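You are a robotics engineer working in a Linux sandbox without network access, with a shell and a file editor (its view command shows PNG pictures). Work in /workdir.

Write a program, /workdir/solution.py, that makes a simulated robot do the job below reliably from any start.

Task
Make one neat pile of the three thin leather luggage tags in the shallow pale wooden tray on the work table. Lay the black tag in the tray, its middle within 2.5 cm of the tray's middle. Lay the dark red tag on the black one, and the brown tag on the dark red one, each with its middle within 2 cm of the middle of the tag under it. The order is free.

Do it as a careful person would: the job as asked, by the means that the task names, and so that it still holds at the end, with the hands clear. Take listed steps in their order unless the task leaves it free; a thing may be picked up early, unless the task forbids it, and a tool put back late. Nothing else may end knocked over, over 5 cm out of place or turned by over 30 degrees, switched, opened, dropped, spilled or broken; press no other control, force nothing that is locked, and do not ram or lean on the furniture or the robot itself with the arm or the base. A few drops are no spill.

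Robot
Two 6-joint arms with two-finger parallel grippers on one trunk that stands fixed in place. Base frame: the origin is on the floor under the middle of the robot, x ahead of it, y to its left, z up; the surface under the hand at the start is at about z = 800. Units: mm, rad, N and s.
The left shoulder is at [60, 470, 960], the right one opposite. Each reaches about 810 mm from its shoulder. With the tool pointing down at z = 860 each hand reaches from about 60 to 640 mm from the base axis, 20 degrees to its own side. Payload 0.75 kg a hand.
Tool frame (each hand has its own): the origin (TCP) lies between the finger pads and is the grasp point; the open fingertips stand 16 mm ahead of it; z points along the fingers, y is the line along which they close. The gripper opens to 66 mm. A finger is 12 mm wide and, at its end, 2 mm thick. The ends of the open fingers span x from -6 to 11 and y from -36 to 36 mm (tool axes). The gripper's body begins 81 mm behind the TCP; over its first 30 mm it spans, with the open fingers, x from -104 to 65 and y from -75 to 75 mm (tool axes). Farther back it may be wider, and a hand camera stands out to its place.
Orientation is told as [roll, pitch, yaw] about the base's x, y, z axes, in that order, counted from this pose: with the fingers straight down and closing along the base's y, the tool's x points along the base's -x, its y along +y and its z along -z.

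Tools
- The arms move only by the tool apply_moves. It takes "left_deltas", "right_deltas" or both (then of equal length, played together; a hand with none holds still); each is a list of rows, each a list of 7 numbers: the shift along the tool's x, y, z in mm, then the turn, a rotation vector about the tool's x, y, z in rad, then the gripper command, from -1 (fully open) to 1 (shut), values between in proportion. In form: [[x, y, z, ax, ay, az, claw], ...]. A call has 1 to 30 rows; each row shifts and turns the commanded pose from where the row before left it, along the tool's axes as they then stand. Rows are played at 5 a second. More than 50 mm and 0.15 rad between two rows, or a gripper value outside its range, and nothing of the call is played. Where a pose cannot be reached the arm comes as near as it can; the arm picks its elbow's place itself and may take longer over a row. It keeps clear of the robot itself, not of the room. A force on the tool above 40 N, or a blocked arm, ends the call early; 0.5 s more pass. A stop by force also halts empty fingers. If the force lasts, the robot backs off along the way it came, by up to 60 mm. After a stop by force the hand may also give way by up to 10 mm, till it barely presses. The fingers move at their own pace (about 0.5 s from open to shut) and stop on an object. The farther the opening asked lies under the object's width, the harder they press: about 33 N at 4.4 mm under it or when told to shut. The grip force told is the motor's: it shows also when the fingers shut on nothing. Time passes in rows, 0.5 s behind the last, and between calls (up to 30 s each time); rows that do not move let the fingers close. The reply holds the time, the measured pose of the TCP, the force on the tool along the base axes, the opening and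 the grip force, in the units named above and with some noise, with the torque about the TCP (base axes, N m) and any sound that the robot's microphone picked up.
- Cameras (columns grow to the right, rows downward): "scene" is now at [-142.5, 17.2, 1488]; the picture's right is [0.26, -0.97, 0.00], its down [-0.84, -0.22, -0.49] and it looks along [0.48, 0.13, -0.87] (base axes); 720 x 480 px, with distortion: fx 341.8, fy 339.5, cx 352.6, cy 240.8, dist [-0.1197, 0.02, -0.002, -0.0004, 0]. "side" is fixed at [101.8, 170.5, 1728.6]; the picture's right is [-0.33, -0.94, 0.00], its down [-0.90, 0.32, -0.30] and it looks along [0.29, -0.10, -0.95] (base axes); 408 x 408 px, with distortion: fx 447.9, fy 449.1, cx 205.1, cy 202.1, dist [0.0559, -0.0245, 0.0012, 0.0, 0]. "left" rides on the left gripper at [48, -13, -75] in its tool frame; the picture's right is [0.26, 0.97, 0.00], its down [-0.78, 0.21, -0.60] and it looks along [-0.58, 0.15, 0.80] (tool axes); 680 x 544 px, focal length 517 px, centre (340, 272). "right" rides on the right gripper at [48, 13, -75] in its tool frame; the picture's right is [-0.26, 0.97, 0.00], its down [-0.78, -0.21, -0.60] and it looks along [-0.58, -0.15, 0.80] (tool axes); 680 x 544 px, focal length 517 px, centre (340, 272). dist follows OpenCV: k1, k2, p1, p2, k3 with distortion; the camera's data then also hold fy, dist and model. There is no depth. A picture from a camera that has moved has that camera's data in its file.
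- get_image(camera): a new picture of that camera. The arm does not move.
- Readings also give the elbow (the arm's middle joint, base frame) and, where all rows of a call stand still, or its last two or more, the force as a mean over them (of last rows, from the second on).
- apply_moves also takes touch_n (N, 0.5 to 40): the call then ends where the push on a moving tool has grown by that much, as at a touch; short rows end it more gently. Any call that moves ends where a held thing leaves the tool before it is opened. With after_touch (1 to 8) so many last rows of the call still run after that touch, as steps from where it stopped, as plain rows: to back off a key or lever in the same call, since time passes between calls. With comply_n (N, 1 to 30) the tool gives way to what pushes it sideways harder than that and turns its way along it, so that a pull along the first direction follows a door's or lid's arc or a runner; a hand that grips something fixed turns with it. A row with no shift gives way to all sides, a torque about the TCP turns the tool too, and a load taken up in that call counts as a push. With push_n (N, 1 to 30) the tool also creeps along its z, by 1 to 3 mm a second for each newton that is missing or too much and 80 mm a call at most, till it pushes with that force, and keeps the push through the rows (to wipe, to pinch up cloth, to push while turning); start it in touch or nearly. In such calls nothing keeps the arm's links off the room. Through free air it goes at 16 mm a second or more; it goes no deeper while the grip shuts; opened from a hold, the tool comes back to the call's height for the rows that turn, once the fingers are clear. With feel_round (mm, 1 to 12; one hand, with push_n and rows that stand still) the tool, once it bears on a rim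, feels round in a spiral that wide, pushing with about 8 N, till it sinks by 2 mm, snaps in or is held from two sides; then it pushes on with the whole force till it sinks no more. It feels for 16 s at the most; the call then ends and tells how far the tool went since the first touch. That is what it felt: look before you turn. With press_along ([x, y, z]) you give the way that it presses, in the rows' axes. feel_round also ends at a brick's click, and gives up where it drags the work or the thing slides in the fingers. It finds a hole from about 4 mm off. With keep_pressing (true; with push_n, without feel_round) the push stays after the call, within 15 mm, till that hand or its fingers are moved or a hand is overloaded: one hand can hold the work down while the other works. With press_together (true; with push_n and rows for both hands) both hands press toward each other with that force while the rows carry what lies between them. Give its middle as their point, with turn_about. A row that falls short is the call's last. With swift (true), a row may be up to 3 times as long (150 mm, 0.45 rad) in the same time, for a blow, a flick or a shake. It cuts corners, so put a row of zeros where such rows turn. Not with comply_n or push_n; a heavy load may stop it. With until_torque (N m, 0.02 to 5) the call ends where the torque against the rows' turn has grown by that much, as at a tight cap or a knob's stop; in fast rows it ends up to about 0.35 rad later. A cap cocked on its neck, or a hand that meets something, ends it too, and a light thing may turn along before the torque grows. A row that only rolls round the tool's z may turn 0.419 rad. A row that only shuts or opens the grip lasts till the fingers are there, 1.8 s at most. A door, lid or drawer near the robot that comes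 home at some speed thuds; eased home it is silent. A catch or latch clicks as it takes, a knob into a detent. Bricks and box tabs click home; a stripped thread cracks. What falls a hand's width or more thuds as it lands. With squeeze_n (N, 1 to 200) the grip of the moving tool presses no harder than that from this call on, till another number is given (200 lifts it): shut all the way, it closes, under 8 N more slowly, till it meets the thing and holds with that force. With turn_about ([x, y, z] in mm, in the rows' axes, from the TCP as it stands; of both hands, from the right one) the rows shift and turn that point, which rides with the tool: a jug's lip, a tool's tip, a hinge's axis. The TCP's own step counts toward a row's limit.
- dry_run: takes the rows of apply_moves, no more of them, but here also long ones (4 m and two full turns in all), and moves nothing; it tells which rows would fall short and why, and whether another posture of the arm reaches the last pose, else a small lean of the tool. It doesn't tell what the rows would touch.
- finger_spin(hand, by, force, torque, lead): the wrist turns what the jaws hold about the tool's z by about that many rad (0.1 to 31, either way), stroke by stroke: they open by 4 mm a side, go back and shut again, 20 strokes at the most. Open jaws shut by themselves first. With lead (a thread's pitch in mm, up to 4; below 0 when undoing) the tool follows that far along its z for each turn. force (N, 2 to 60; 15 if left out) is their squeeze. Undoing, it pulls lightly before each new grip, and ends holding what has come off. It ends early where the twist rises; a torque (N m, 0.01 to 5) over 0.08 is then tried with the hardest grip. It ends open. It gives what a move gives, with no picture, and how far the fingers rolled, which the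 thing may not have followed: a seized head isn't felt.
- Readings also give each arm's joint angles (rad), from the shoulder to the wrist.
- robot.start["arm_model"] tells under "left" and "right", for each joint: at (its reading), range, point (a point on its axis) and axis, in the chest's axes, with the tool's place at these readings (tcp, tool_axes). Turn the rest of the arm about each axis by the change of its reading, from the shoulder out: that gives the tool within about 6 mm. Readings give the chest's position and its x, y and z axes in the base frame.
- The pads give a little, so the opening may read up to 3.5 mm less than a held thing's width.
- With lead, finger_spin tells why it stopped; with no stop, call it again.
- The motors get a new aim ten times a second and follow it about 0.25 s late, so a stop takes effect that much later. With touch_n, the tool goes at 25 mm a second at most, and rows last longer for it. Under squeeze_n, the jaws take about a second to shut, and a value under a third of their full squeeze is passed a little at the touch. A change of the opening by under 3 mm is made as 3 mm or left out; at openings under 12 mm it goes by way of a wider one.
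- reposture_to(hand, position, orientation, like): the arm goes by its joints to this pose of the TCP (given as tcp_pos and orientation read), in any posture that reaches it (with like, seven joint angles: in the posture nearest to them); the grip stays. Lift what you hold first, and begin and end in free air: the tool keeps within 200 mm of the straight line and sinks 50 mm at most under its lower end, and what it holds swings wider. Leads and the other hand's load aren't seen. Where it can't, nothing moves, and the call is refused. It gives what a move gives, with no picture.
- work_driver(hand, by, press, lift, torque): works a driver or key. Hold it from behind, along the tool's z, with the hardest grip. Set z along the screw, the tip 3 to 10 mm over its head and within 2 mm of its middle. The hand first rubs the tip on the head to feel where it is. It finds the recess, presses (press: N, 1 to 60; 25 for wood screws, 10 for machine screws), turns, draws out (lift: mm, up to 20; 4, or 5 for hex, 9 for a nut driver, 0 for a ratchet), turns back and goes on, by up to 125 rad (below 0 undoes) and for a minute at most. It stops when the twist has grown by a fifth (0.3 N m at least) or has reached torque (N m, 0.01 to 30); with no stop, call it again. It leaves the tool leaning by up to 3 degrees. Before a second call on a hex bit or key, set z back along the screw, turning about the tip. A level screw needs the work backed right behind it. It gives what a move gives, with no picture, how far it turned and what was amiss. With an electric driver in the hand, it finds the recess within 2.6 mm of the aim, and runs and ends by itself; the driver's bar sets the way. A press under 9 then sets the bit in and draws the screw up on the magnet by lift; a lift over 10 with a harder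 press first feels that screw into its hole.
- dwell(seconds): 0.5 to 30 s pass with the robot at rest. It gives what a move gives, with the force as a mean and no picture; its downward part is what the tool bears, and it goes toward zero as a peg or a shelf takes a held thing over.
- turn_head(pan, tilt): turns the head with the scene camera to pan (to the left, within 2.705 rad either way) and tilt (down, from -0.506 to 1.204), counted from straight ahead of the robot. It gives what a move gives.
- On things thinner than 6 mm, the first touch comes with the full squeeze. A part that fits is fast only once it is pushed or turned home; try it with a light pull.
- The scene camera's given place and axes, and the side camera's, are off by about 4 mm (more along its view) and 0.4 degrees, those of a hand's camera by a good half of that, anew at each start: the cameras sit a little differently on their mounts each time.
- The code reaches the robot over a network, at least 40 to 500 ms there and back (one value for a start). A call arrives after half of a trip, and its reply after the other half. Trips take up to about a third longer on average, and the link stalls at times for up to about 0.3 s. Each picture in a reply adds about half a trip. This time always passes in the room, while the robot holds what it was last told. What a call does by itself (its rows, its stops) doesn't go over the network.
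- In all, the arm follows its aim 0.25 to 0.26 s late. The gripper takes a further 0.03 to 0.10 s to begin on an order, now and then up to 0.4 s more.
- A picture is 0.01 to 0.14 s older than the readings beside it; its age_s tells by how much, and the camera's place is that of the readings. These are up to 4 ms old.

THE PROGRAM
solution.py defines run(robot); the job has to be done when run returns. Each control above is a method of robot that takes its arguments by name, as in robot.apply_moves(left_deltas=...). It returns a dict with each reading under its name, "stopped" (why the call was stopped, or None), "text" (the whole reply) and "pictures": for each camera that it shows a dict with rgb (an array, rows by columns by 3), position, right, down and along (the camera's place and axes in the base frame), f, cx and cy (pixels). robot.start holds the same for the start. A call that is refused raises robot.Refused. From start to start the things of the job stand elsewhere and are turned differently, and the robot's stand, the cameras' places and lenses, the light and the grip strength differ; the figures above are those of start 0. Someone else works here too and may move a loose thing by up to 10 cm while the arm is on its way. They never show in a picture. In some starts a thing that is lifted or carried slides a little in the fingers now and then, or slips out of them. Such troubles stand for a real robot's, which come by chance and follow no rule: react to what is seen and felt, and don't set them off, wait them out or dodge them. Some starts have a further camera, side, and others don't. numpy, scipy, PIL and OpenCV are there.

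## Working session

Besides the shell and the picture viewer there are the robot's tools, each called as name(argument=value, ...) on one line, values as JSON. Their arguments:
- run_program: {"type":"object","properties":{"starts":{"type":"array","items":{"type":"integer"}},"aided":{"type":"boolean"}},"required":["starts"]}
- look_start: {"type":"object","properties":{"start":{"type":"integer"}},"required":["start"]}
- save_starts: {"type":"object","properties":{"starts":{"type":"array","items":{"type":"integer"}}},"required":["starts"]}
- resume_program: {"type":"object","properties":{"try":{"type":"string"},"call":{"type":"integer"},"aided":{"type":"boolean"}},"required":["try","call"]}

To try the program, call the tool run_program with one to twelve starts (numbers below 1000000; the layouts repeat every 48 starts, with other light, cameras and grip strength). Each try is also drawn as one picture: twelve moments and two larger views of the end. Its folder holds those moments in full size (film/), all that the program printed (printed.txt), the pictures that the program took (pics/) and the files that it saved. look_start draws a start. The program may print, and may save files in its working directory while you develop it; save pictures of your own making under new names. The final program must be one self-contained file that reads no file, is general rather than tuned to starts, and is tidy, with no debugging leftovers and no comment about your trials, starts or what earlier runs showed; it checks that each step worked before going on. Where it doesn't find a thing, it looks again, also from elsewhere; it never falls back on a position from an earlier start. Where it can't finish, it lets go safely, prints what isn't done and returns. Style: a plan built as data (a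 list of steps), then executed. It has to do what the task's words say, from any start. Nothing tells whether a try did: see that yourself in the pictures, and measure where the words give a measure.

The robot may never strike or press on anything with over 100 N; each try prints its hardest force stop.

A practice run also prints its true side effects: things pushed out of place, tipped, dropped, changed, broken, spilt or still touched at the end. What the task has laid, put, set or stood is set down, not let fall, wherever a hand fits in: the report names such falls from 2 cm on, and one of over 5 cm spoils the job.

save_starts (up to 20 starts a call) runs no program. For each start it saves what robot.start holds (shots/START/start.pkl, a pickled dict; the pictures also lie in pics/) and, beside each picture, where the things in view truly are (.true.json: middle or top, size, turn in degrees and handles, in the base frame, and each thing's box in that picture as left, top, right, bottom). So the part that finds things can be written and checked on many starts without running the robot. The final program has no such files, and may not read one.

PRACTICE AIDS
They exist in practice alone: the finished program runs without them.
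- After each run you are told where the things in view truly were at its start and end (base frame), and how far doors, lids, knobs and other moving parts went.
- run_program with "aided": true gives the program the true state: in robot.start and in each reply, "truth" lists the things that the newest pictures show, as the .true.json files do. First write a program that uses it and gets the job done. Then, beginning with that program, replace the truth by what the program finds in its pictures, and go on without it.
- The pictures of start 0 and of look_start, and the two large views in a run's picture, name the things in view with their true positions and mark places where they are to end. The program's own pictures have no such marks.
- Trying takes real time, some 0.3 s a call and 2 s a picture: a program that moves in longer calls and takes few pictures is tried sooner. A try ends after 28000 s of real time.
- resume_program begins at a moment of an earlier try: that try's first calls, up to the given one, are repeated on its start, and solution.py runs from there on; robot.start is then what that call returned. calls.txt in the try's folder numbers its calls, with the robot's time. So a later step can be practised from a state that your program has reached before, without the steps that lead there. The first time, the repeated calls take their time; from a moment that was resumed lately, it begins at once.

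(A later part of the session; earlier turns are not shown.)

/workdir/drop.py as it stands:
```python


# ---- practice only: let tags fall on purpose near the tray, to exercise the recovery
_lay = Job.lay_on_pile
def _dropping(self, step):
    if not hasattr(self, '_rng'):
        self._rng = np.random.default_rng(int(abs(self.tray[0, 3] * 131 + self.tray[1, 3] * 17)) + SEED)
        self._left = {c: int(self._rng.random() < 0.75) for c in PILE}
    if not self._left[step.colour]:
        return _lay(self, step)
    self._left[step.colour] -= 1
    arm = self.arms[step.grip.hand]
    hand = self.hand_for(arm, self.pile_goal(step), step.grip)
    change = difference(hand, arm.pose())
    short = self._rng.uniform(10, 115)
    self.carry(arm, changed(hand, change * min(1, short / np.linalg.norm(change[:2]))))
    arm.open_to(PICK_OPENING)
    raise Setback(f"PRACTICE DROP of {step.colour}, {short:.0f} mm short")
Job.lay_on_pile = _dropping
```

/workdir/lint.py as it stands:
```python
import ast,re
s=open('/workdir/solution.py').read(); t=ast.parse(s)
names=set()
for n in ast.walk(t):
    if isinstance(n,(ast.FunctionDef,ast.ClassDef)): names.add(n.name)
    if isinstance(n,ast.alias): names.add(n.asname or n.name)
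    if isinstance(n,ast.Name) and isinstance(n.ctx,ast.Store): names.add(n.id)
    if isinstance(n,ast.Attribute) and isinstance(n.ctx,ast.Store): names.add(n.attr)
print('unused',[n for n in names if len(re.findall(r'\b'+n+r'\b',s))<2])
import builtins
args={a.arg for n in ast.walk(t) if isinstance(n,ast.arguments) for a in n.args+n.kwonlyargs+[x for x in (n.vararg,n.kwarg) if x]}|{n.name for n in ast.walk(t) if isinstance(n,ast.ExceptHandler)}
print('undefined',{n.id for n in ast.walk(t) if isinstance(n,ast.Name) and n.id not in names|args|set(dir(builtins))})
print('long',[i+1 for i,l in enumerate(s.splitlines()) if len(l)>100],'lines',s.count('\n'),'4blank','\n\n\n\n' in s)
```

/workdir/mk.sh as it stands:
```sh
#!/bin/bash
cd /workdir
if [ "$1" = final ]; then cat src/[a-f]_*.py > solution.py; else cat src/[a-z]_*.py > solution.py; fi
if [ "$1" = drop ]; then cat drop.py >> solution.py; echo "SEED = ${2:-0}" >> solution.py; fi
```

run_program(starts=[160,149,159,108])

```text
start 160: the program ran to its end; ended at 185 s after 156 calls; force stops 0; side effects: none; picture: runs/016_start160/film.png
truly, at the start (base frame, mm): leather luggage tag middle [270.0, -43.0, 802.0], turned -180.0 degrees; leather tag tray middle [572.0, -24.0, 806.0], turned 154.0 degrees; leather luggage tag middle [294.0, -192.0, 802.0], turned -180.0 degrees; leather luggage tag middle [416.0, 211.0, 802.0], turned -180.0 degrees; work table right drawer middle [422.0, -75.0, 694.0], slid to 0.0 (shut 0.0, open 323.0); wool ball middle [580.0, -337.0, 839.0], turned -150.0 degrees; battery tester test button middle [645.0, 139.0, 830.0], slid to -0.0 (shut 0.0, open 3.0)
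truly, at the end (base frame, mm): leather luggage tag middle [572.0, -24.0, 807.0], turned 117.0 degrees; leather tag tray middle [572.0, -24.0, 806.0], turned 154.0 degrees; leather luggage tag middle [574.0, -23.0, 811.0], turned 117.0 degrees; leather luggage tag middle [572.0, -22.0, 816.0], turned 117.0 degrees; wool ball middle [580.0, -337.0, 839.0], turned -150.0 degrees; rechargeable battery middle [600.0, 400.0, 817.0], turned -96.0 degrees; rechargeable battery middle [600.0, 320.0, 817.0], turned -92.0 degrees; work table middle drawer middle [422.0, 500.0, 694.0], slid to 0.0 (shut 0.0, open 323.0); rechargeable battery middle [600.0, 493.0, 817.0], turned -88.0 degrees; battery tray middle [630.0, 360.0, 808.0], turned -90.0 degrees; spare battery dish middle [630.0, 493.0, 808.0], turned -90.0 degrees; thimble middle [610.0, 565.0, 815.0], turned -90.0 degrees; rechargeable battery middle [660.0, 493.0, 817.0], turned -84.0 degrees; jewellery tray middle [610.0, 630.0, 806.0], turned -90.0 degrees; wool winder crank middle [745.0, -423.0, 874.0], turned to 0.0 degrees (shut 0.0, open 360.0); battery tester middle [660.0, 170.0, 822.0], turned -84.0 degrees
truly, parts that move: work table right drawer slides from 0 (shut) to 323 (open) mm: 0 at the start, 0 to 0 on the way, 0 at the end; battery tester test button slides from 0 (shut) to 3 (open) mm: -0 at the start, -0 to -0 on the way, -0 at the end; work table middle drawer slides from 0 (shut) to 323 (open) mm: 0 at the start, 0 to 0 on the way, 0 at the end; battery tester bay contact spring slides from 0 (shut) to 3 (open) mm: -0 at the start, -0 to -0 on the way, -0 at the end; wool winder crank turns from 0 (shut) to 360 (open) degrees: 0 at the start, 0 to 0 on the way, 0 at the end; eyelet press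 lever turns from 0 (shut) to 55 (open) degrees: -0 at the start, -0 to -0 on the way, -0 at the end
The three tags are piled in the tray.

start 149: the program ran to its end; ended at 210 s after 190 calls; force stops 0; side effects: none; picture: runs/016_start149/film.png
truly, at the start (base frame, mm): leather luggage tag middle [273.0, 154.0, 802.0], turned -180.0 degrees; leather tag tray middle [477.0, -30.0, 806.0], turned 98.0 degrees; leather luggage tag middle [354.0, -215.0, 802.0], turned -180.0 degrees; leather luggage tag middle [259.0, 257.0, 802.0], turned -180.0 degrees; work table right drawer middle [422.0, -125.0, 694.0], slid to 0.0 (shut 0.0, open 323.0); wool ball middle [522.0, -350.0, 839.0], turned -150.0 degrees; battery tester test button middle [645.0, 89.0, 830.0], slid to -0.0 (shut 0.0, open 3.0); battery tester middle [660.0, 120.0, 822.0], turned -84.0 degrees; rechargeable battery middle [600.0, 270.0, 817.0], turned -92.0 degrees
truly, at the end (base frame, mm): leather luggage tag middle [477.0, -36.0, 806.0], turned -159.0 degrees; leather tag tray middle [477.0, -30.0, 806.0], turned 98.0 degrees; leather luggage tag middle [477.0, -36.0, 811.0], turned -157.0 degrees; leather luggage tag middle [479.0, -33.0, 816.0], turned -157.0 degrees; wool ball middle [522.0, -350.0, 839.0], turned -150.0 degrees; rechargeable battery middle [600.0, 443.0, 817.0], turned -88.0 degrees; rechargeable battery middle [600.0, 350.0, 817.0], turned -96.0 degrees; work table middle drawer middle [422.0, 450.0, 694.0], slid to 0.0 (shut 0.0, open 323.0); rechargeable battery middle [600.0, 270.0, 817.0], turned -92.0 degrees; thimble middle [610.0, 515.0, 815.0], turned -90.0 degrees; spare battery dish middle [630.0, 443.0, 808.0], turned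 -90.0 degrees; battery tray middle [630.0, 310.0, 808.0], turned -90.0 degrees; rechargeable battery middle [660.0, 443.0, 817.0], turned -84.0 degrees; flower brooch middle [610.0, 575.0, 809.0], turned -90.0 degrees; jewellery tray middle [610.0, 580.0, 806.0], turned -90.0 degrees; work table right drawer middle [422.0, -125.0, 694.0], slid to 0.0 (shut 0.0, open 323.0)
truly, parts that move: work table right drawer slides from 0 (shut) to 323 (open) mm: 0 at the start, 0 to 0 on the way, 0 at the end; battery tester test button slides from 0 (shut) to 3 (open) mm: -0 at the start, -0 to -0 on the way, -0 at the end; work table middle drawer slides from 0 (shut) to 323 (open) mm: 0 at the start, 0 to 0 on the way, 0 at the end; battery tester bay contact spring slides from 0 (shut) to 3 (open) mm: -0 at the start, -0 to -0 on the way, -0 at the end; wool winder crank turns from 0 (shut) to 360 (open) degrees: 0 at the start, 0 to 0 on the way, 0 at the end; eyelet press lever turns from 0 (shut) to 55 (open) degrees: -0 at the start, -0 to -0 on the way, -0 at the end
Setback: stopped in row 4 (left hand): the held thing left the tool; the commanded pose is now the measured one.
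The three tags are piled in the tray.

start 159: the program ran to its end; ended at 395 s after 246 calls; force stops 0; side effects: none; picture: runs/016_start159/film.png
truly, at the start (base frame, mm): leather luggage tag middle [301.0, 77.0, 802.0], turned 180.0 degrees; leather tag tray middle [616.0, -63.0, 806.0], turned -164.0 degrees; leather luggage tag middle [312.0, -37.0, 802.0], turned 180.0 degrees; leather luggage tag middle [497.0, 186.0, 802.0], turned 180.0 degrees; work table right drawer middle [472.0, -75.0, 694.0], slid to 0.0 (shut 0.0, open 323.0); battery tester test button middle [695.0, 138.0, 830.0], slid to -0.0 (shut 0.0, open 3.0); rechargeable battery middle [650.0, 320.0, 817.0], turned -92.0 degrees; battery tester middle [710.0, 170.0, 822.0], turned -84.0 degrees
truly, at the end (base frame, mm): leather luggage tag middle [607.0, -65.0, 806.0], turned 109.0 degrees; leather tag tray middle [616.0, -63.0, 806.0], turned -164.0 degrees; leather luggage tag middle [607.0, -60.0, 811.0], turned 109.0 degrees; leather luggage tag middle [605.0, -62.0, 816.0], turned 108.0 degrees; wool ball middle [630.0, -366.0, 839.0], turned -150.0 degrees; work table middle drawer middle [472.0, 500.0, 694.0], slid to 0.0 (shut 0.0, open 323.0); rechargeable battery middle [650.0, 400.0, 817.0], turned -96.0 degrees; rechargeable battery middle [650.0, 320.0, 817.0], turned -92.0 degrees; rechargeable battery middle [650.0, 493.0, 817.0], turned -88.0 degrees; battery tray middle [680.0, 360.0, 808.0], turned -90.0 degrees; spare battery dish middle [680.0, 493.0, 808.0], turned -90.0 degrees; thimble middle [660.0, 565.0, 815.0], turned -90.0 degrees; rechargeable battery middle [710.0, 493.0, 817.0], turned -84.0 degrees; flower brooch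 middle [660.0, 625.0, 809.0], turned -90.0 degrees; jewellery tray middle [660.0, 630.0, 806.0], turned -90.0 degrees
truly, parts that move: work table right drawer slides from 0 (shut) to 323 (open) mm: 0 at the start, 0 to 0 on the way, 0 at the end; battery tester test button slides from 0 (shut) to 3 (open) mm: -0 at the start, -0 to -0 on the way, -0 at the end; work table middle drawer slides from 0 (shut) to 323 (open) mm: 0 at the start, 0 to 0 on the way, 0 at the end; battery tester bay contact spring slides from 0 (shut) to 3 (open) mm: -0 at the start, -0 to -0 on the way, -0 at the end; eyelet press lever turns from 0 (shut) to 55 (open) degrees: -0 at the start, -0 to -0 on the way, -0 at the end; wool winder spindle turns from 0 (shut) to 360 (open) degrees: 0 at the start, 0 to 0 on the way, 0 at the end
Setback: the hand camera does not see the brown tag where it was.
Setback: stopped in row 4 (left hand): the held thing left the tool; the commanded pose is now the measured one.
Setback: stopped in row 8 (right hand): the held thing left the tool; the commanded pose is now the measured one.
The three tags are piled in the tray.

start 108: the program ran to its end; ended at 236 s after 180 calls; force stops 0; side effects: none; picture: runs/016_start108/film.png
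truly, at the start (base frame, mm): leather luggage tag middle [363.0, 201.0, 802.0], turned 180.0 degrees; leather tag tray middle [559.0, 180.0, 806.0], turned 107.0 degrees; leather luggage tag middle [473.0, -107.0, 802.0], turned 180.0 degrees; leather luggage tag middle [339.0, 330.0, 802.0], turned 180.0 degrees; rechargeable battery middle [700.0, 270.0, 817.0], turned -92.0 degrees; rechargeable battery middle [700.0, 350.0, 817.0], turned -96.0 degrees; work table middle drawer middle [522.0, 450.0, 694.0], slid to 0.0 (shut 0.0, open 323.0)
truly, at the end (base frame, mm): leather luggage tag middle [550.0, 178.0, 807.0], turned 18.0 degrees; leather tag tray middle [560.0, 180.0, 806.0], turned 107.0 degrees; leather luggage tag middle [547.0, 174.0, 811.0], turned 19.0 degrees; leather luggage tag middle [550.0, 177.0, 816.0], turned 19.0 degrees; work table middle drawer middle [522.0, 450.0, 694.0], slid to 0.0 (shut 0.0, open 323.0); rechargeable battery middle [700.0, 443.0, 817.0], turned -88.0 degrees; rechargeable battery middle [700.0, 350.0, 817.0], turned -96.0 degrees; wool ball middle [680.0, -221.0, 839.0], turned -150.0 degrees; rechargeable battery middle [700.0, 270.0, 817.0], turned -92.0 degrees; thimble middle [710.0, 515.0, 815.0], turned -90.0 degrees; spare battery dish middle [730.0, 443.0, 808.0], turned -90.0 degrees; battery tray middle [730.0, 310.0, 808.0], turned -90.0 degrees; work table right drawer middle [522.0, -125.0, 694.0], slid to 0.0 (shut 0.0, open 323.0); flower brooch middle [710.0, 575.0, 809.0], turned -90.0 degrees
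truly, parts that move: work table middle drawer slides from 0 (shut) to 323 (open) mm: 0 at the start, 0 to 0 on the way, 0 at the end; work table right drawer slides from 0 (shut) to 323 (open) mm: 0 at the start, 0 to 0 on the way, 0 at the end; battery tester test button slides from 0 (shut) to 3 (open) mm: -0 at the start, -0 to -0 on the way, -0 at the end; battery tester bay contact spring slides from 0 (shut) to 3 (open) mm: -0 at the start, -0 to -0 on the way, -0 at the end; camping lantern switch slides from 0 (shut) to 24 (open) mm: 0 at the start, 0 to 0 on the way, 0 at the end
The three tags are piled in the tray.
```

```bash
cd /workdir && ./mk.sh final && python - <<'E'
s=open('/workdir/solution.py').read().rstrip('\n')+'\n'
open('/workdir/solution.py','w').write(s)
E
python lint.py; grep -n -E "open\(|print\(|truth|#" solution.py | grep -v -- "-----" | cut -c1-140; tail -26 solution.py; md5sum solution.py
```

```text
unused ['run']
undefined set()
long [] lines 1330 4blank False
36:# A hand's frame has the tool's axes; its origin lies between the fingertips' camera-side
37:# corners, which are the lowest points of a hand that leans.
49:# Pictures are balanced to give the table this colour. A tint is red minus green, blue minus
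50:# green and green; those of each kind of surface are listed from strong to weak light.
59:# A grip holds a tag by its long edges: the hand faces along the tag (end 0) or against it
60:# (end pi), leans forward to reach farther, and takes hold that far short of the middle.
61:# To slide a tag the fingertips press on its top, and the hand may face any way.
1086:                # A tag that shows nowhere may have been carried off under another one.
1255:            # The next tag will drift in the same way while it is lowered, so it is aimed alike.
1319:                print("The three tags are piled in the tray.")
1325:            print(f"Setback: {setback}.")
1330:    print(f"Not done: {trouble}. On the pile: {', '.join(job.pile) or 'no tag'}.")
                if arm.opening == 0:
                    arm.open_to(PICK_OPENING)
                if arm.pose()[2, 3] < TABLE_Z + 40:
                    arm.rise(30)


def run(robot):
    job = Job(robot)
    trouble = "the pile did not come right"
    for _ in range(MOST_PLANS):
        try:
            job.survey()
            plan = job.plan()
            if not plan:
                print("The three tags are piled in the tray.")
                return
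            for step in plan:
                job.actions[step.action](step)
        except Setback as setback:
            trouble = setback
            print(f"Setback: {setback}.")
            job.let_go()
    for arm in job.arms.values():
        with suppress(Setback):
            arm.park()
    print(f"Not done: {trouble}. On the pile: {', '.join(job.pile) or 'no tag'}.")
399b64018fe9f5e169d09a640a1cddd9  solution.py
```

run_program(starts=[20,21,22,23,24,25,26,27,28,29,30,31])

```text
start 20: the program ran to its end; ended at 144 s after 118 calls; force stops 0; side effects: none; picture: runs/017_start20/film.png
truly, at the start (base frame, mm): leather luggage tag middle [289.0, 7.0, 802.0], turned 180.0 degrees; leather tag tray middle [475.0, -52.0, 806.0], turned -65.0 degrees; leather luggage tag middle [254.0, -159.0, 802.0], turned 180.0 degrees; leather luggage tag middle [384.0, 232.0, 802.0], turned 180.0 degrees; wool ball middle [580.0, -278.0, 839.0], turned -150.0 degrees; work table right drawer middle [422.0, -125.0, 694.0], slid to 0.0 (shut 0.0, open 323.0); rechargeable battery middle [600.0, 270.0, 817.0], turned -92.0 degrees; battery tester test button middle [645.0, 88.0, 830.0], slid to -0.0 (shut 0.0, open 3.0); rechargeable battery middle [600.0, 350.0, 817.0], turned -96.0 degrees; battery tester middle [660.0, 120.0, 822.0], turned -84.0 degrees; battery tray middle [630.0, 310.0, 808.0], turned -90.0 degrees; battery tester bay contact spring middle [685.0, 147.0, 838.0], slid to -0.0 (shut 0.0, open 3.0); rechargeable battery middle [600.0, 443.0, 817.0], turned -88.0 degrees; work table middle drawer middle [422.0, 450.0, 694.0], slid to 0.0 (shut 0.0, open 323.0); spare battery dish middle [630.0, 443.0, 808.0], turned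 -90.0 degrees; rechargeable battery middle [660.0, 443.0, 817.0], turned -84.0 degrees
truly, at the end (base frame, mm): leather luggage tag middle [473.0, -52.0, 807.0], turned -152.0 degrees; leather tag tray middle [476.0, -51.0, 806.0], turned -64.0 degrees; leather luggage tag middle [471.0, -53.0, 811.0], turned -152.0 degrees; leather luggage tag middle [473.0, -53.0, 816.0], turned -152.0 degrees; wool ball middle [580.0, -278.0, 839.0], turned -150.0 degrees; rechargeable battery middle [600.0, 443.0, 817.0], turned -88.0 degrees; rechargeable battery middle [600.0, 350.0, 817.0], turned -96.0 degrees; work table middle drawer middle [422.0, 450.0, 694.0], slid to 0.0 (shut 0.0, open 323.0); rechargeable battery middle [600.0, 270.0, 817.0], turned -92.0 degrees; thimble middle [610.0, 515.0, 815.0], turned -90.0 degrees; spare battery dish middle [630.0, 443.0, 808.0], turned -90.0 degrees; battery tray middle [630.0, 310.0, 808.0], turned -90.0 degrees; rechargeable battery middle [660.0, 443.0, 817.0], turned -84.0 degrees; jewellery tray middle [610.0, 580.0, 806.0], turned -90.0 degrees; work table right drawer middle [422.0, -125.0, 694.0], slid to 0.0 (shut 0.0, open 323.0); wool winder crank middle [745.0, -474.0, 874.0], turned to 0.0 degrees (shut 0.0, open 360.0)
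truly, parts that move: work table right drawer slides from 0 (shut) to 323 (open) mm: 0 at the start, 0 to 0 on the way, 0 at the end; battery tester test button slides from 0 (shut) to 3 (open) mm: -0 at the start, -0 to -0 on the way, -0 at the end; battery tester bay contact spring slides from 0 (shut) to 3 (open) mm: -0 at the start, -0 to -0 on the way, -0 at the end; work table middle drawer slides from 0 (shut) to 323 (open) mm: 0 at the start, 0 to 0 on the way, 0 at the end; wool winder crank turns from 0 (shut) to 360 (open) degrees: 0 at the start, 0 to 0 on the way, 0 at the end; eyelet press lever turns from 0 (shut) to 55 (open) degrees: -0 at the start, -0 to -0 on the way, -0 at the end
The three tags are piled in the tray.

start 21: the program ran to its end; ended at 156 s after 134 calls; force stops 0; side effects: none; picture: runs/017_start21/film.png
truly, at the start (base frame, mm): leather luggage tag middle [368.0, -19.0, 802.0], turned 180.0 degrees; leather tag tray middle [555.0, -169.0, 806.0], turned -98.0 degrees; leather luggage tag middle [380.0, -212.0, 802.0], turned 180.0 degrees; leather luggage tag middle [482.0, 41.0, 802.0], turned 180.0 degrees; work table right drawer middle [472.0, -175.0, 694.0], slid to 0.0 (shut 0.0, open 323.0); rechargeable battery middle [650.0, 220.0, 817.0], turned -92.0 degrees; battery tester test button middle [695.0, 38.0, 830.0], slid to -0.0 (shut 0.0, open 3.0); battery tester middle [710.0, 70.0, 822.0], turned -84.0 degrees; battery tester bay contact spring middle [735.0, 97.0, 838.0], slid to -0.0 (shut 0.0, open 3.0); rechargeable battery middle [650.0, 300.0, 817.0], turned -96.0 degrees; battery tray middle [680.0, 260.0, 808.0], turned -90.0 degrees; wool ball middle [683.0, -400.0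, 839.0], turned -150.0 degrees; work table middle drawer middle [472.0, 400.0, 694.0], slid to 0.0 (shut 0.0, open 323.0)
truly, at the end (base frame, mm): leather luggage tag middle [554.0, -172.0, 807.0], turned 171.0 degrees; leather tag tray middle [554.0, -169.0, 806.0], turned -98.0 degrees; leather luggage tag middle [555.0, -170.0, 811.0], turned 170.0 degrees; leather luggage tag middle [562.0, -175.0, 816.0], turned 169.0 degrees; work table middle drawer middle [472.0, 400.0, 694.0], slid to 0.0 (shut 0.0, open 323.0); rechargeable battery middle [650.0, 393.0, 817.0], turned -88.0 degrees; rechargeable battery middle [650.0, 300.0, 817.0], turned -96.0 degrees; thimble middle [660.0, 465.0, 815.0], turned -90.0 degrees; wool ball middle [683.0, -400.0, 839.0], turned -150.0 degrees; spare battery dish middle [680.0, 393.0, 808.0], turned -90.0 degrees; flower brooch middle [660.0, 525.0, 809.0], turned -90.0 degrees; jewellery tray middle [660.0, 530.0, 806.0], turned -90.0 degrees; rechargeable battery middle [650.0, 220.0, 817.0], turned -92.0 degrees; work table right drawer middle [472.0, -175.0, 694.0], slid to 0.0 (shut 0.0, open 323.0); rechargeable battery middle [710.0, 393.0, 817.0], turned -84.0 degrees; battery tray middle [680.0, 260.0, 808.0], turned -90.0 degrees
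truly, parts that move: work table right drawer slides from 0 (shut) to 323 (open) mm: 0 at the start, 0 to 0 on the way, 0 at the end; battery tester test button slides from 0 (shut) to 3 (open) mm: -0 at the start, -0 to -0 on the way, -0 at the end; battery tester bay contact spring slides from 0 (shut) to 3 (open) mm: -0 at the start, -0 to -0 on the way, -0 at the end; work table middle drawer slides from 0 (shut) to 323 (open) mm: 0 at the start, 0 to 0 on the way, 0 at the end; eyelet press lever turns from 0 (shut) to 55 (open) degrees: -0 at the start, -0 to -0 on the way, -0 at the end; wool winder crank turns from 0 (shut) to 360 (open) degrees: 0 at the start, 0 to 0 on the way, 0 at the end; wool winder spindle turns from 0 (shut) to 360 (open) degrees: 0 at the start, 0 to 0 on the way, 0 at the end
Setback: the hand camera does not see the dark red tag where it was.
The three tags are piled in the tray.

start 22: the program ran to its end; ended at 237 s after 175 calls; force stops 0; side effects: none; picture: runs/017_start22/film.png
truly, at the start (base frame, mm): leather luggage tag middle [341.0, 0.0, 802.0], turned 180.0 degrees; leather tag tray middle [473.0, -153.0, 806.0], turned -21.0 degrees; leather luggage tag middle [347.0, -357.0, 802.0], turned 180.0 degrees; leather luggage tag middle [390.0, 209.0, 802.0], turned 180.0 degrees; wool ball middle [580.0, -435.0, 839.0], turned -150.0 degrees; work table right drawer middle [422.0, -125.0, 694.0], slid to 0.0 (shut 0.0, open 323.0); battery tester test button middle [645.0, 88.0, 830.0], slid to -0.0 (shut 0.0, open 3.0); battery tester middle [660.0, 120.0, 822.0], turned -84.0 degrees; rechargeable battery middle [600.0, 270.0, 817.0], turned -92.0 degrees; battery tester bay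 contact spring middle [685.0, 147.0, 838.0], slid to -0.0 (shut 0.0, open 3.0); battery tray middle [630.0, 310.0, 808.0], turned -90.0 degrees; rechargeable battery middle [600.0, 350.0, 817.0], turned -96.0 degrees; wool winder crank middle [745.0, -474.0, 874.0], turned to 0.0 degrees (shut 0.0, open 360.0)
truly, at the end (base frame, mm): leather luggage tag middle [474.0, -148.0, 807.0], turned 71.0 degrees; leather tag tray middle [473.0, -153.0, 806.0], turned -21.0 degrees; leather luggage tag middle [473.0, -143.0, 811.0], turned 70.0 degrees; leather luggage tag middle [469.0, -145.0, 816.0], turned 71.0 degrees; wool ball middle [580.0, -435.0, 839.0], turned -150.0 degrees; work table middle drawer middle [422.0, 450.0, 694.0], slid to 0.0 (shut 0.0, open 323.0); rechargeable battery middle [600.0, 443.0, 817.0], turned -88.0 degrees; rechargeable battery middle [600.0, 350.0, 817.0], turned -96.0 degrees; rechargeable battery middle [600.0, 270.0, 817.0], turned -92.0 degrees; thimble middle [610.0, 515.0, 815.0], turned -90.0 degrees; spare battery dish middle [630.0, 443.0, 808.0], turned -90.0 degrees; battery tray middle [630.0, 310.0, 808.0], turned -90.0 degrees; rechargeable battery middle [660.0, 443.0, 817.0], turned -84.0 degrees; flower brooch middle [610.0, 575.0, 809.0], turned -90.0 degrees; jewellery tray middle [610.0, 580.0, 806.0], turned -90.0 degrees; baby's bangle middle [610.0, 635.0, 808.0], turned -90.0 degrees
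truly, parts that move: work table right drawer slides from 0 (shut) to 323 (open) mm: 0 at the start, 0 to 0 on the way, 0 at the end; battery tester test button slides from 0 (shut) to 3 (open) mm: -0 at the start, -0 to -0 on the way, -0 at the end; battery tester bay contact spring slides from 0 (shut) to 3 (open) mm: -0 at the start, -0 to -0 on the way, -0 at the end; wool winder crank turns from 0 (shut) to 360 (open) degrees: 0 at the start, 0 to 0 on the way, 0 at the end; work table middle drawer slides from 0 (shut) to 323 (open) mm: 0 at the start, 0 to 0 on the way, 0 at the end
Setback: the hand camera does not see the brown tag where it was.
The three tags are piled in the tray.

start 23: the program ran to its end; ended at 212 s after 160 calls; force stops 0; side effects: none; picture: runs/017_start23/film.png
truly, at the start (base frame, mm): leather luggage tag middle [390.0, -56.0, 802.0], turned 180.0 degrees; leather tag tray middle [558.0, -155.0, 806.0], turned -54.0 degrees; leather luggage tag middle [365.0, -232.0, 802.0], turned 180.0 degrees; leather luggage tag middle [333.0, 210.0, 802.0], turned 180.0 degrees; wool ball middle [630.0, -401.0, 839.0], turned -150.0 degrees; work table right drawer middle [472.0, -125.0, 694.0], slid to 0.0 (shut 0.0, open 323.0); battery tester test button middle [695.0, 88.0, 830.0], slid to -0.0 (shut 0.0, open 3.0); rechargeable battery middle [650.0, 270.0, 817.0], turned -92.0 degrees; battery tester middle [710.0, 120.0, 822.0], turned -84.0 degrees; wool winder crank middle [795.0, -474.0, 874.0], turned to 0.0 degrees (shut 0.0, open 360.0); battery tester bay contact spring middle [735.0, 147.0, 838.0], slid to -0.0 (shut 0.0, open 3.0); rechargeable battery middle [650.0, 350.0, 817.0], turned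 -96.0 degrees; battery tray middle [680.0, 310.0, 808.0], turned -90.0 degrees; wool winder spindle middle [873.0, -385.0, 885.0], turned to 0.0 degrees (shut 0.0, open 360.0)
truly, at the end (base frame, mm): leather luggage tag middle [549.0, -155.0, 807.0], turned 57.0 degrees; leather tag tray middle [556.0, -157.0, 806.0], turned -54.0 degrees; leather luggage tag middle [550.0, -156.0, 811.0], turned 57.0 degrees; leather luggage tag middle [550.0, -156.0, 816.0], turned 57.0 degrees; work table middle drawer middle [472.0, 450.0, 694.0], slid to 0.0 (shut 0.0, open 323.0); wool ball middle [630.0, -401.0, 839.0], turned -150.0 degrees; rechargeable battery middle [650.0, 443.0, 817.0], turned -88.0 degrees; rechargeable battery middle [650.0, 350.0, 817.0], turned -96.0 degrees; rechargeable battery middle [650.0, 270.0, 817.0], turned -92.0 degrees; thimble middle [660.0, 515.0, 815.0], turned -90.0 degrees; spare battery dish middle [680.0, 443.0, 808.0], turned -90.0 degrees; battery tray middle [680.0, 310.0, 808.0], turned -90.0 degrees; flower brooch middle [660.0, 575.0, 809.0], turned -90.0 degrees; rechargeable battery middle [710.0, 443.0, 817.0], turned -84.0 degrees; jewellery tray middle [660.0, 580.0, 806.0], turned -90.0 degrees; work table right drawer middle [472.0, -125.0, 694.0], slid to 0.0 (shut 0.0, open 323.0)
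truly, parts that move: work table right drawer slides from 0 (shut) to 323 (open) mm: 0 at the start, 0 to 0 on the way, 0 at the end; battery tester test button slides from 0 (shut) to 3 (open) mm: -0 at the start, -0 to -0 on the way, -0 at the end; wool winder crank turns from 0 (shut) to 360 (open) degrees: 0 at the start, 0 to 0 on the way, 0 at the end; battery tester bay contact spring slides from 0 (shut) to 3 (open) mm: -0 at the start, -0 to -0 on the way, -0 at the end; wool winder spindle turns from 0 (shut) to 360 (open) degrees: 0 at the start, 0 to 0 on the way, 0 at the end; work table middle drawer slides from 0 (shut) to 323 (open) mm: 0 at the start, 0 to 0 on the way, 0 at the end; eyelet press lever turns from 0 (shut) to 55 (open) degrees: -0 at the start, -0 to -0 on the way, -0 at the end
The three tags are piled in the tray.

start 24: the program ran to its end; ended at 162 s after 153 calls; force stops 0; side effects: none; picture: runs/017_start24/film.png
truly, at the start (base frame, mm): leather luggage tag middle [449.0, -92.0, 802.0], turned 180.0 degrees; leather tag tray middle [587.0, -235.0, 806.0], turned 79.0 degrees; leather luggage tag middle [446.0, -241.0, 802.0], turned 180.0 degrees; leather luggage tag middle [482.0, 177.0, 802.0], turned 180.0 degrees; work table right drawer middle [522.0, -175.0, 694.0], slid to 0.0 (shut 0.0, open 323.0); wool ball middle [680.0, -477.0, 839.0], turned -150.0 degrees
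truly, at the end (base frame, mm): leather luggage tag middle [585.0, -234.0, 807.0], turned 169.0 degrees; leather tag tray middle [587.0, -235.0, 806.0], turned 79.0 degrees; leather luggage tag middle [585.0, -235.0, 811.0], turned 168.0 degrees; leather luggage tag middle [584.0, -232.0, 816.0], turned 165.0 degrees; work table middle drawer middle [522.0, 400.0, 694.0], slid to 0.0 (shut 0.0, open 323.0); wool ball middle [680.0, -477.0, 839.0], turned -150.0 degrees; rechargeable battery middle [700.0, 393.0, 817.0], turned -88.0 degrees; rechargeable battery middle [700.0, 300.0, 817.0], turned -96.0 degrees; work table right drawer middle [522.0, -175.0, 694.0], slid to 0.0 (shut 0.0, open 323.0); thimble middle [710.0, 465.0, 815.0], turned -90.0 degrees; flower brooch middle [710.0, 525.0, 809.0], turned -90.0 degrees; spare battery dish middle [730.0, 393.0, 808.0], turned -90.0 degrees; jewellery tray middle [710.0, 530.0, 806.0], turned -90.0 degrees; rechargeable battery middle [700.0, 220.0, 817.0], turned -92.0 degrees
truly, parts that move: work table right drawer slides from 0 (shut) to 323 (open) mm: 0 at the start, 0 to 0 on the way, 0 at the end; work table middle drawer slides from 0 (shut) to 323 (open) mm: 0 at the start, 0 to 0 on the way, 0 at the end; battery tester test button slides from 0 (shut) to 3 (open) mm: -0 at the start, -0 to -0 on the way, -0 at the end; battery tester bay contact spring slides from 0 (shut) to 3 (open) mm: -0 at the start, -0 to -0 on the way, -0 at the end; wool winder crank turns from 0 (shut) to 360 (open) degrees: 0 at the start, 0 to 0 on the way, 0 at the end; wool winder spindle turns from 0 (shut) to 360 (open) degrees: 0 at the start, 0 to 0 on the way, 0 at the end; eyelet press lever turns from 0 (shut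) to 55 (open) degrees: -0 at the start, -0 to -0 on the way, -0 at the end
The three tags are piled in the tray.

start 25: the program ran to its end; ended at 205 s after 165 calls; force stops 0; side effects: none; picture: runs/017_start25/film.png
truly, at the start (base frame, mm): leather luggage tag middle [343.0, 37.0, 802.0], turned 180.0 degrees; leather tag tray middle [589.0, 25.0, 806.0], turned 73.0 degrees; leather luggage tag middle [332.0, -209.0, 802.0], turned 180.0 degrees; leather luggage tag middle [327.0, 242.0, 802.0], turned -180.0 degrees; wool ball middle [593.0, -300.0, 839.0], turned -150.0 degrees; work table right drawer middle [522.0, -75.0, 694.0], slid to 0.0 (shut 0.0, open 323.0)
truly, at the end (base frame, mm): leather luggage tag middle [587.0, 23.0, 807.0], turned -144.0 degrees; leather tag tray middle [588.0, 25.0, 806.0], turned 73.0 degrees; leather luggage tag middle [587.0, 22.0, 811.0], turned -144.0 degrees; leather luggage tag middle [584.0, 22.0, 816.0], turned -144.0 degrees; wool ball middle [593.0, -300.0, 839.0], turned -150.0 degrees; work table middle drawer middle [522.0, 500.0, 694.0], slid to 0.0 (shut 0.0, open 323.0); rechargeable battery middle [700.0, 400.0, 817.0], turned -96.0 degrees; rechargeable battery middle [700.0, 320.0, 817.0], turned -92.0 degrees; rechargeable battery middle [700.0, 493.0, 817.0], turned -88.0 degrees; battery tray middle [730.0, 360.0, 808.0], turned -90.0 degrees; thimble middle [710.0, 565.0, 815.0], turned -90.0 degrees; spare battery dish middle [730.0, 493.0, 808.0], turned -90.0 degrees
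truly, parts that move: work table right drawer slides from 0 (shut) to 323 (open) mm: 0 at the start, 0 to 0 on the way, 0 at the end; work table middle drawer slides from 0 (shut) to 323 (open) mm: 0 at the start, 0 to 0 on the way, 0 at the end; battery tester test button slides from 0 (shut) to 3 (open) mm: -0 at the start, -0 to -0 on the way, -0 at the end; battery tester bay contact spring slides from 0 (shut) to 3 (open) mm: -0 at the start, -0 to -0 on the way, -0 at the end; eyelet press lever turns from 0 (shut) to 55 (open) degrees: -0 at the start, -0 to -0 on the way, -0 at the end
The three tags are piled in the tray.

start 26: the program ran to its end; ended at 164 s after 122 calls; force stops 0; side effects: none; picture: runs/017_start26/film.png
truly, at the start (base frame, mm): leather luggage tag middle [230.0, 23.0, 802.0], turned -180.0 degrees; leather tag tray middle [529.0, -93.0, 806.0], turned -16.0 degrees; leather luggage tag middle [395.0, -320.0, 802.0], turned 180.0 degrees; leather luggage tag middle [329.0, 38.0, 802.0], turned 180.0 degrees; battery tester test button middle [645.0, 88.0, 830.0], slid to -0.0 (shut 0.0, open 3.0); work table right drawer middle [422.0, -125.0, 694.0], slid to 0.0 (shut 0.0, open 323.0); battery tester middle [660.0, 120.0, 822.0], turned -84.0 degrees; wool ball middle [580.0, -438.0, 839.0], turned -150.0 degrees; battery tester bay contact spring middle [685.0, 147.0, 838.0], slid to -0.0 (shut 0.0, open 3.0); rechargeable battery middle [600.0, 270.0, 817.0], turned -92.0 degrees; battery tray middle [630.0, 310.0, 808.0], turned -90.0 degrees; rechargeable battery middle [600.0, 350.0, 817.0], turned -96.0 degrees
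truly, at the end (base frame, mm): leather luggage tag middle [525.0, -95.0, 807.0], turned 78.0 degrees; leather tag tray middle [528.0, -95.0, 806.0], turned -16.0 degrees; leather luggage tag middle [523.0, -94.0, 811.0], turned 79.0 degrees; leather luggage tag middle [523.0, -92.0, 816.0], turned 79.0 degrees; wool ball middle [580.0, -438.0, 839.0], turned -150.0 degrees; work table middle drawer middle [422.0, 450.0, 694.0], slid to 0.0 (shut 0.0, open 323.0); rechargeable battery middle [600.0, 443.0, 817.0], turned -88.0 degrees; rechargeable battery middle [600.0, 350.0, 817.0], turned -96.0 degrees; rechargeable battery middle [600.0, 270.0, 817.0], turned -92.0 degrees; thimble middle [610.0, 515.0, 815.0], turned -90.0 degrees; spare battery dish middle [630.0, 443.0, 808.0], turned -90.0 degrees; battery tray middle [630.0, 310.0, 808.0], turned -90.0 degrees; rechargeable battery middle [660.0, 443.0, 817.0], turned -84.0 degrees; flower brooch middle [610.0, 575.0, 809.0], turned -90.0 degrees; jewellery tray middle [610.0, 580.0, 806.0], turned -90.0 degrees; work table right drawer middle [422.0, -125.0, 694.0], slid to 0.0 (shut 0.0, open 323.0)
truly, parts that move: battery tester test button slides from 0 (shut) to 3 (open) mm: -0 at the start, -0 to -0 on the way, -0 at the end; work table right drawer slides from 0 (shut) to 323 (open) mm: 0 at the start, 0 to 0 on the way, 0 at the end; battery tester bay contact spring slides from 0 (shut) to 3 (open) mm: -0 at the start, -0 to -0 on the way, -0 at the end; work table middle drawer slides from 0 (shut) to 323 (open) mm: 0 at the start, 0 to 0 on the way, 0 at the end; wool winder crank turns from 0 (shut) to 360 (open) degrees: 0 at the start, 0 to 0 on the way, 0 at the end
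The three tags are piled in the tray.

start 27: the program ran to its end; ended at 179 s after 165 calls; force stops 0; side effects: none; picture: runs/017_start27/film.png
truly, at the start (base frame, mm): leather luggage tag middle [322.0, -4.0, 802.0], turned 180.0 degrees; leather tag tray middle [522.0, -26.0, 806.0], turned 127.0 degrees; leather luggage tag middle [318.0, -267.0, 802.0], turned 180.0 degrees; leather luggage tag middle [472.0, 189.0, 802.0], turned 180.0 degrees; wool ball middle [590.0, -350.0, 839.0], turned -150.0 degrees; work table right drawer middle [472.0, -125.0, 694.0], slid to 0.0 (shut 0.0, open 323.0); battery tester test button middle [695.0, 88.0, 830.0], slid to -0.0 (shut 0.0, open 3.0); rechargeable battery middle [650.0, 270.0, 817.0], turned -92.0 degrees; battery tester middle [710.0, 120.0, 822.0], turned -84.0 degrees; battery tester bay contact spring middle [735.0, 147.0, 838.0], slid to -0.0 (shut 0.0, open 3.0)
truly, at the end (base frame, mm): leather luggage tag middle [517.0, -23.0, 807.0], turned 147.0 degrees; leather tag tray middle [522.0, -26.0, 806.0], turned 127.0 degrees; leather luggage tag middle [518.0, -19.0, 811.0], turned 147.0 degrees; leather luggage tag middle [518.0, -19.0, 816.0], turned 147.0 degrees; wool ball middle [590.0, -350.0, 839.0], turned -150.0 degrees; work table middle drawer middle [472.0, 450.0, 694.0], slid to 0.0 (shut 0.0, open 323.0); rechargeable battery middle [650.0, 350.0, 817.0], turned -96.0 degrees; rechargeable battery middle [650.0, 443.0, 817.0], turned -88.0 degrees; rechargeable battery middle [650.0, 270.0, 817.0], turned -92.0 degrees; thimble middle [660.0, 515.0, 815.0], turned -90.0 degrees; spare battery dish middle [680.0, 443.0, 808.0], turned -90.0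 degrees; battery tray middle [680.0, 310.0, 808.0], turned -90.0 degrees; flower brooch middle [660.0, 575.0, 809.0], turned -90.0 degrees; rechargeable battery middle [710.0, 443.0, 817.0], turned -84.0 degrees; jewellery tray middle [660.0, 580.0, 806.0], turned -90.0 degrees; work table right drawer middle [472.0, -125.0, 694.0], slid to 0.0 (shut 0.0, open 323.0)
truly, parts that move: work table right drawer slides from 0 (shut) to 323 (open) mm: 0 at the start, 0 to 0 on the way, 0 at the end; battery tester test button slides from 0 (shut) to 3 (open) mm: -0 at the start, -0 to -0 on the way, -0 at the end; battery tester bay contact spring slides from 0 (shut) to 3 (open) mm: -0 at the start, -0 to -0 on the way, -0 at the end; work table middle drawer slides from 0 (shut) to 323 (open) mm: 0 at the start, 0 to 0 on the way, 0 at the end
The three tags are piled in the tray.

start 28: the program ran to its end; ended at 239 s after 175 calls; force stops 0; side effects: none; picture: runs/017_start28/film.png
truly, at the start (base frame, mm): leather luggage tag middle [305.0, 120.0, 802.0], turned 180.0 degrees; leather tag tray middle [523.0, -22.0, 806.0], turned -132.0 degrees; leather luggage tag middle [369.0, -229.0, 802.0], turned 180.0 degrees; leather luggage tag middle [439.0, 168.0, 802.0], turned 180.0 degrees; wool ball middle [630.0, -308.0, 839.0], turned -150.0 degrees; work table right drawer middle [472.0, -175.0, 694.0], slid to 0.0 (shut 0.0, open 323.0); rechargeable battery middle [650.0, 220.0, 817.0], turned -92.0 degrees; rechargeable battery middle [650.0, 300.0, 817.0], turned -96.0 degrees; battery tester test button middle [695.0, 38.0, 830.0], slid to -0.0 (shut 0.0, open 3.0); battery tray middle [680.0, 260.0, 808.0], turned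 -90.0 degrees; work table middle drawer middle [472.0, 400.0, 694.0], slid to 0.0 (shut 0.0, open 323.0); battery tester middle [710.0, 70.0, 822.0], turned -84.0 degrees; battery tester bay contact spring middle [735.0, 97.0, 838.0], slid to -0.0 (shut 0.0, open 3.0)
truly, at the end (base frame, mm): leather luggage tag middle [521.0, -22.0, 807.0], turned 139.0 degrees; leather tag tray middle [523.0, -22.0, 806.0], turned -132.0 degrees; leather luggage tag middle [521.0, -23.0, 811.0], turned 139.0 degrees; leather luggage tag middle [525.0, -20.0, 816.0], turned 139.0 degrees; work table middle drawer middle [472.0, 400.0, 694.0], slid to 0.0 (shut 0.0, open 323.0); wool ball middle [630.0, -308.0, 839.0], turned -150.0 degrees; rechargeable battery middle [650.0, 393.0, 817.0], turned -88.0 degrees; rechargeable battery middle [650.0, 300.0, 817.0], turned -96.0 degrees; thimble middle [660.0, 465.0, 815.0], turned -90.0 degrees; spare battery dish middle [680.0, 393.0, 808.0], turned -90.0 degrees; flower brooch middle [660.0, 525.0, 809.0], turned -90.0 degrees; jewellery tray middle [660.0, 530.0, 806.0], turned -90.0 degrees; work table right drawer middle [472.0, -175.0, 694.0], slid to 0.0 (shut 0.0, open 323.0); rechargeable battery middle [650.0, 220.0, 817.0], turned -92.0 degrees; rechargeable battery middle [710.0, 393.0, 817.0], turned -84.0 degrees; battery tray middle [680.0, 260.0, 808.0], turned -90.0 degrees
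truly, parts that move: work table right drawer slides from 0 (shut) to 323 (open) mm: 0 at the start, 0 to 0 on the way, 0 at the end; battery tester test button slides from 0 (shut) to 3 (open) mm: -0 at the start, -0 to -0 on the way, -0 at the end; work table middle drawer slides from 0 (shut) to 323 (open) mm: 0 at the start, 0 to 0 on the way, 0 at the end; battery tester bay contact spring slides from 0 (shut) to 3 (open) mm: -0 at the start, -0 to -0 on the way, -0 at the end
Setback: the hand camera does not see the dark red tag where it was.
The three tags are piled in the tray.

start 29: the program ran to its end; ended at 201 s after 137 calls; force stops 0; side effects: none; picture: runs/017_start29/film.png
truly, at the start (base frame, mm): leather luggage tag middle [264.0, 65.0, 802.0], turned -180.0 degrees; leather tag tray middle [555.0, -10.0, 806.0], turned -160.0 degrees; leather luggage tag middle [318.0, -147.0, 802.0], turned -180.0 degrees; leather luggage tag middle [313.0, 244.0, 802.0], turned -180.0 degrees; work table right drawer middle [422.0, -75.0, 694.0], slid to 0.0 (shut 0.0, open 323.0); wool ball middle [580.0, -341.0, 839.0], turned -150.0 degrees; battery tester test button middle [645.0, 139.0, 830.0], slid to -0.0 (shut 0.0, open 3.0); rechargeable battery middle [600.0, 320.0, 817.0], turned -92.0 degrees; battery tester middle [660.0, 170.0, 822.0], turned -84.0 degrees; battery tester bay contact spring middle [685.0, 197.0, 838.0], slid to -0.0 (shut 0.0, open 3.0); rechargeable battery middle [600.0, 400.0, 817.0], turned -96.0 degrees
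truly, at the end (base frame, mm): leather luggage tag middle [554.0, -16.0, 807.0], turned -129.0 degrees; leather tag tray middle [555.0, -10.0, 806.0], turned -160.0 degrees; leather luggage tag middle [556.0, -22.0, 811.0], turned -129.0 degrees; leather luggage tag middle [556.0, -18.0, 816.0], turned -128.0 degrees; wool ball middle [580.0, -341.0, 839.0], turned -150.0 degrees; rechargeable battery middle [600.0, 400.0, 817.0], turned -96.0 degrees; rechargeable battery middle [600.0, 320.0, 817.0], turned -92.0 degrees; rechargeable battery middle [600.0, 493.0, 817.0], turned -88.0 degrees; work table middle drawer middle [422.0, 500.0, 694.0], slid to 0.0 (shut 0.0, open 323.0); battery tray middle [630.0, 360.0, 808.0], turned -90.0 degrees; spare battery dish middle [630.0, 493.0, 808.0], turned -90.0 degrees; thimble middle [610.0, 565.0, 815.0], turned -90.0 degrees; rechargeable battery middle [660.0, 493.0, 817.0], turned -84.0 degrees; flower brooch middle [610.0, 625.0, 809.0], turned -90.0 degrees; jewellery tray middle [610.0, 630.0, 806.0], turned -90.0 degrees; wool winder crank middle [745.0, -423.0, 874.0], turned to 0.0 degrees (shut 0.0, open 360.0)
truly, parts that move: work table right drawer slides from 0 (shut) to 323 (open) mm: 0 at the start, 0 to 0 on the way, 0 at the end; battery tester test button slides from 0 (shut) to 3 (open) mm: -0 at the start, -0 to -0 on the way, -0 at the end; battery tester bay contact spring slides from 0 (shut) to 3 (open) mm: -0 at the start, -0 to -0 on the way, -0 at the end; work table middle drawer slides from 0 (shut) to 323 (open) mm: 0 at the start, 0 to 0 on the way, 0 at the end; wool winder crank turns from 0 (shut) to 360 (open) degrees: 0 at the start, 0 to 0 on the way, 0 at the end; eyelet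 press lever turns from 0 (shut) to 55 (open) degrees: -0 at the start, -0 to -0 on the way, -0 at the end; wool winder spindle turns from 0 (shut) to 360 (open) degrees: 0 at the start, 0 to 0 on the way, 0 at the end; camping lantern switch slides from 0 (shut) to 24 (open) mm: 0 at the start, 0 to 0 on the way, 0 at the end
The three tags are piled in the tray.

start 30: the program ran to its end; ended at 156 s after 135 calls; force stops 0; side effects: none; picture: runs/017_start30/film.png
truly, at the start (base frame, mm): leather luggage tag middle [323.0, 285.0, 802.0], turned -180.0 degrees; leather tag tray middle [460.0, 192.0, 806.0], turned 90.0 degrees; leather luggage tag middle [310.0, -101.0, 802.0], turned -180.0 degrees; leather luggage tag middle [455.0, 395.0, 802.0], turned -180.0 degrees; rechargeable battery middle [600.0, 443.0, 817.0], turned -88.0 degrees; rechargeable battery middle [600.0, 350.0, 817.0], turned -96.0 degrees; thimble middle [610.0, 515.0, 815.0], turned -90.0 degrees; spare battery dish middle [630.0, 443.0, 808.0], turned -90.0 degrees; work table middle drawer middle [422.0, 450.0, 694.0], slid to 0.0 (shut 0.0, open 323.0); flower brooch middle [610.0, 575.0, 809.0], turned -90.0 degrees; rechargeable battery middle [660.0, 443.0, 817.0], turned -84.0 degrees; jewellery tray middle [610.0, 580.0, 806.0], turned -90.0 degrees; rechargeable battery middle [600.0, 270.0, 817.0], turned -92.0 degrees; battery tray middle [630.0, 310.0, 808.0], turned -90.0 degrees; baby's bangle middle [610.0, 635.0, 808.0], turned -90.0 degrees; work table right drawer middle [422.0, -125.0, 694.0], slid to 0.0 (shut 0.0, open 323.0)
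truly, at the end (base frame, mm): leather luggage tag middle [456.0, 187.0, 807.0], turned 179.0 degrees; leather tag tray middle [460.0, 192.0, 806.0], turned 90.0 degrees; leather luggage tag middle [456.0, 190.0, 811.0], turned 179.0 degrees; leather luggage tag middle [460.0, 183.0, 816.0], turned 179.0 degrees; work table middle drawer middle [422.0, 450.0, 694.0], slid to 0.0 (shut 0.0, open 323.0); rechargeable battery middle [600.0, 443.0, 817.0], turned -88.0 degrees; rechargeable battery middle [600.0, 350.0, 817.0], turned -96.0 degrees; rechargeable battery middle [600.0, 270.0, 817.0], turned -92.0 degrees; thimble middle [610.0, 515.0, 815.0], turned -90.0 degrees; spare battery dish middle [630.0, 443.0, 808.0], turned -90.0 degrees; battery tray middle [630.0, 310.0, 808.0], turned -90.0 degrees; wool ball middle [580.0, -178.0, 839.0], turned -150.0 degrees; rechargeable battery middle [660.0, 443.0, 817.0], turned -84.0 degrees; flower brooch middle [610.0, 575.0, 809.0], turned -90.0 degrees; jewellery tray middle [610.0, 580.0, 806.0], turned -90.0 degrees; baby's bangle middle [610.0, 635.0, 808.0], turned -90.0 degrees
truly, parts that move: work table middle drawer slides from 0 (shut) to 323 (open) mm: 0 at the start, 0 to 0 on the way, 0 at the end; work table right drawer slides from 0 (shut) to 323 (open) mm: 0 at the start, 0 to 0 on the way, 0 at the end; wool winder crank turns from 0 (shut) to 360 (open) degrees: 0 at the start, 0 to 0 on the way, 0 at the end; battery tester test button slides from 0 (shut) to 3 (open) mm: -0 at the start, -0 to -0 on the way, -0 at the end; battery tester bay contact spring slides from 0 (shut) to 3 (open) mm: -0 at the start, -0 to -0 on the way, -0 at the end; camping lantern switch slides from 0 (shut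) to 24 (open) mm: 0 at the start, 0 to 0 on the way, 0 at the end
Setback: the hand camera does not see the black tag where it was.
The three tags are piled in the tray.

start 31: the program ran to its end; ended at 142 s after 122 calls; force stops 0; side effects: none; picture: runs/017_start31/film.png
truly, at the start (base frame, mm): leather luggage tag middle [367.0, 99.0, 802.0], turned -180.0 degrees; leather tag tray middle [570.0, 112.0, 806.0], turned 93.0 degrees; leather luggage tag middle [478.0, -58.0, 802.0], turned -180.0 degrees; leather luggage tag middle [523.0, 328.0, 802.0], turned -180.0 degrees; rechargeable battery middle [700.0, 270.0, 817.0], turned -92.0 degrees; rechargeable battery middle [700.0, 350.0, 817.0], turned -96.0 degrees; work table right drawer middle [522.0, -125.0, 694.0], slid to 0.0 (shut 0.0, open 323.0); battery tester test button middle [745.0, 89.0, 830.0], slid to -0.0 (shut 0.0, open 3.0); battery tray middle [730.0, 310.0, 808.0], turned -90.0 degrees
truly, at the end (base frame, mm): leather luggage tag middle [573.0, 107.0, 806.0], turned -163.0 degrees; leather tag tray middle [569.0, 112.0, 806.0], turned 93.0 degrees; leather luggage tag middle [560.0, 105.0, 811.0], turned -164.0 degrees; leather luggage tag middle [566.0, 105.0, 816.0], turned -163.0 degrees; work table middle drawer middle [522.0, 450.0, 694.0], slid to 0.0 (shut 0.0, open 323.0); rechargeable battery middle [700.0, 443.0, 817.0], turned -88.0 degrees; rechargeable battery middle [700.0, 350.0, 817.0], turned -96.0 degrees; wool ball middle [680.0, -230.0, 839.0], turned -150.0 degrees; rechargeable battery middle [700.0, 270.0, 817.0], turned -92.0 degrees; thimble middle [710.0, 515.0, 815.0], turned -90.0 degrees; spare battery dish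 middle [730.0, 443.0, 808.0], turned -90.0 degrees; battery tray middle [730.0, 310.0, 808.0], turned -90.0 degrees; work table right drawer middle [522.0, -125.0, 694.0], slid to 0.0 (shut 0.0, open 323.0); flower brooch middle [710.0, 575.0, 809.0], turned -90.0 degrees; jewellery tray middle [710.0, 580.0, 806.0], turned -90.0 degrees
truly, parts that move: work table right drawer slides from 0 (shut) to 323 (open) mm: 0 at the start, 0 to 0 on the way, 0 at the end; battery tester test button slides from 0 (shut) to 3 (open) mm: -0 at the start, -0 to -0 on the way, -0 at the end; work table middle drawer slides from 0 (shut) to 323 (open) mm: 0 at the start, 0 to 0 on the way, 0 at the end; battery tester bay contact spring slides from 0 (shut) to 3 (open) mm: -0 at the start, -0 to -0 on the way, -0 at the end; camping lantern switch slides from 0 (shut) to 24 (open) mm: 0 at the start, 0 to 0 on the way, 0 at the end; camping lantern battery cover turns from 0 (shut) to 88 (open) degrees: -0 at the start, -0 to -0 on the way, -0 at the end; ultrasonic cleaner start button slides from 0 (shut) to 3 (open) mm: -0 at the start, -0 to -0 on the way, -0 at the end
The three tags are piled in the tray.
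```

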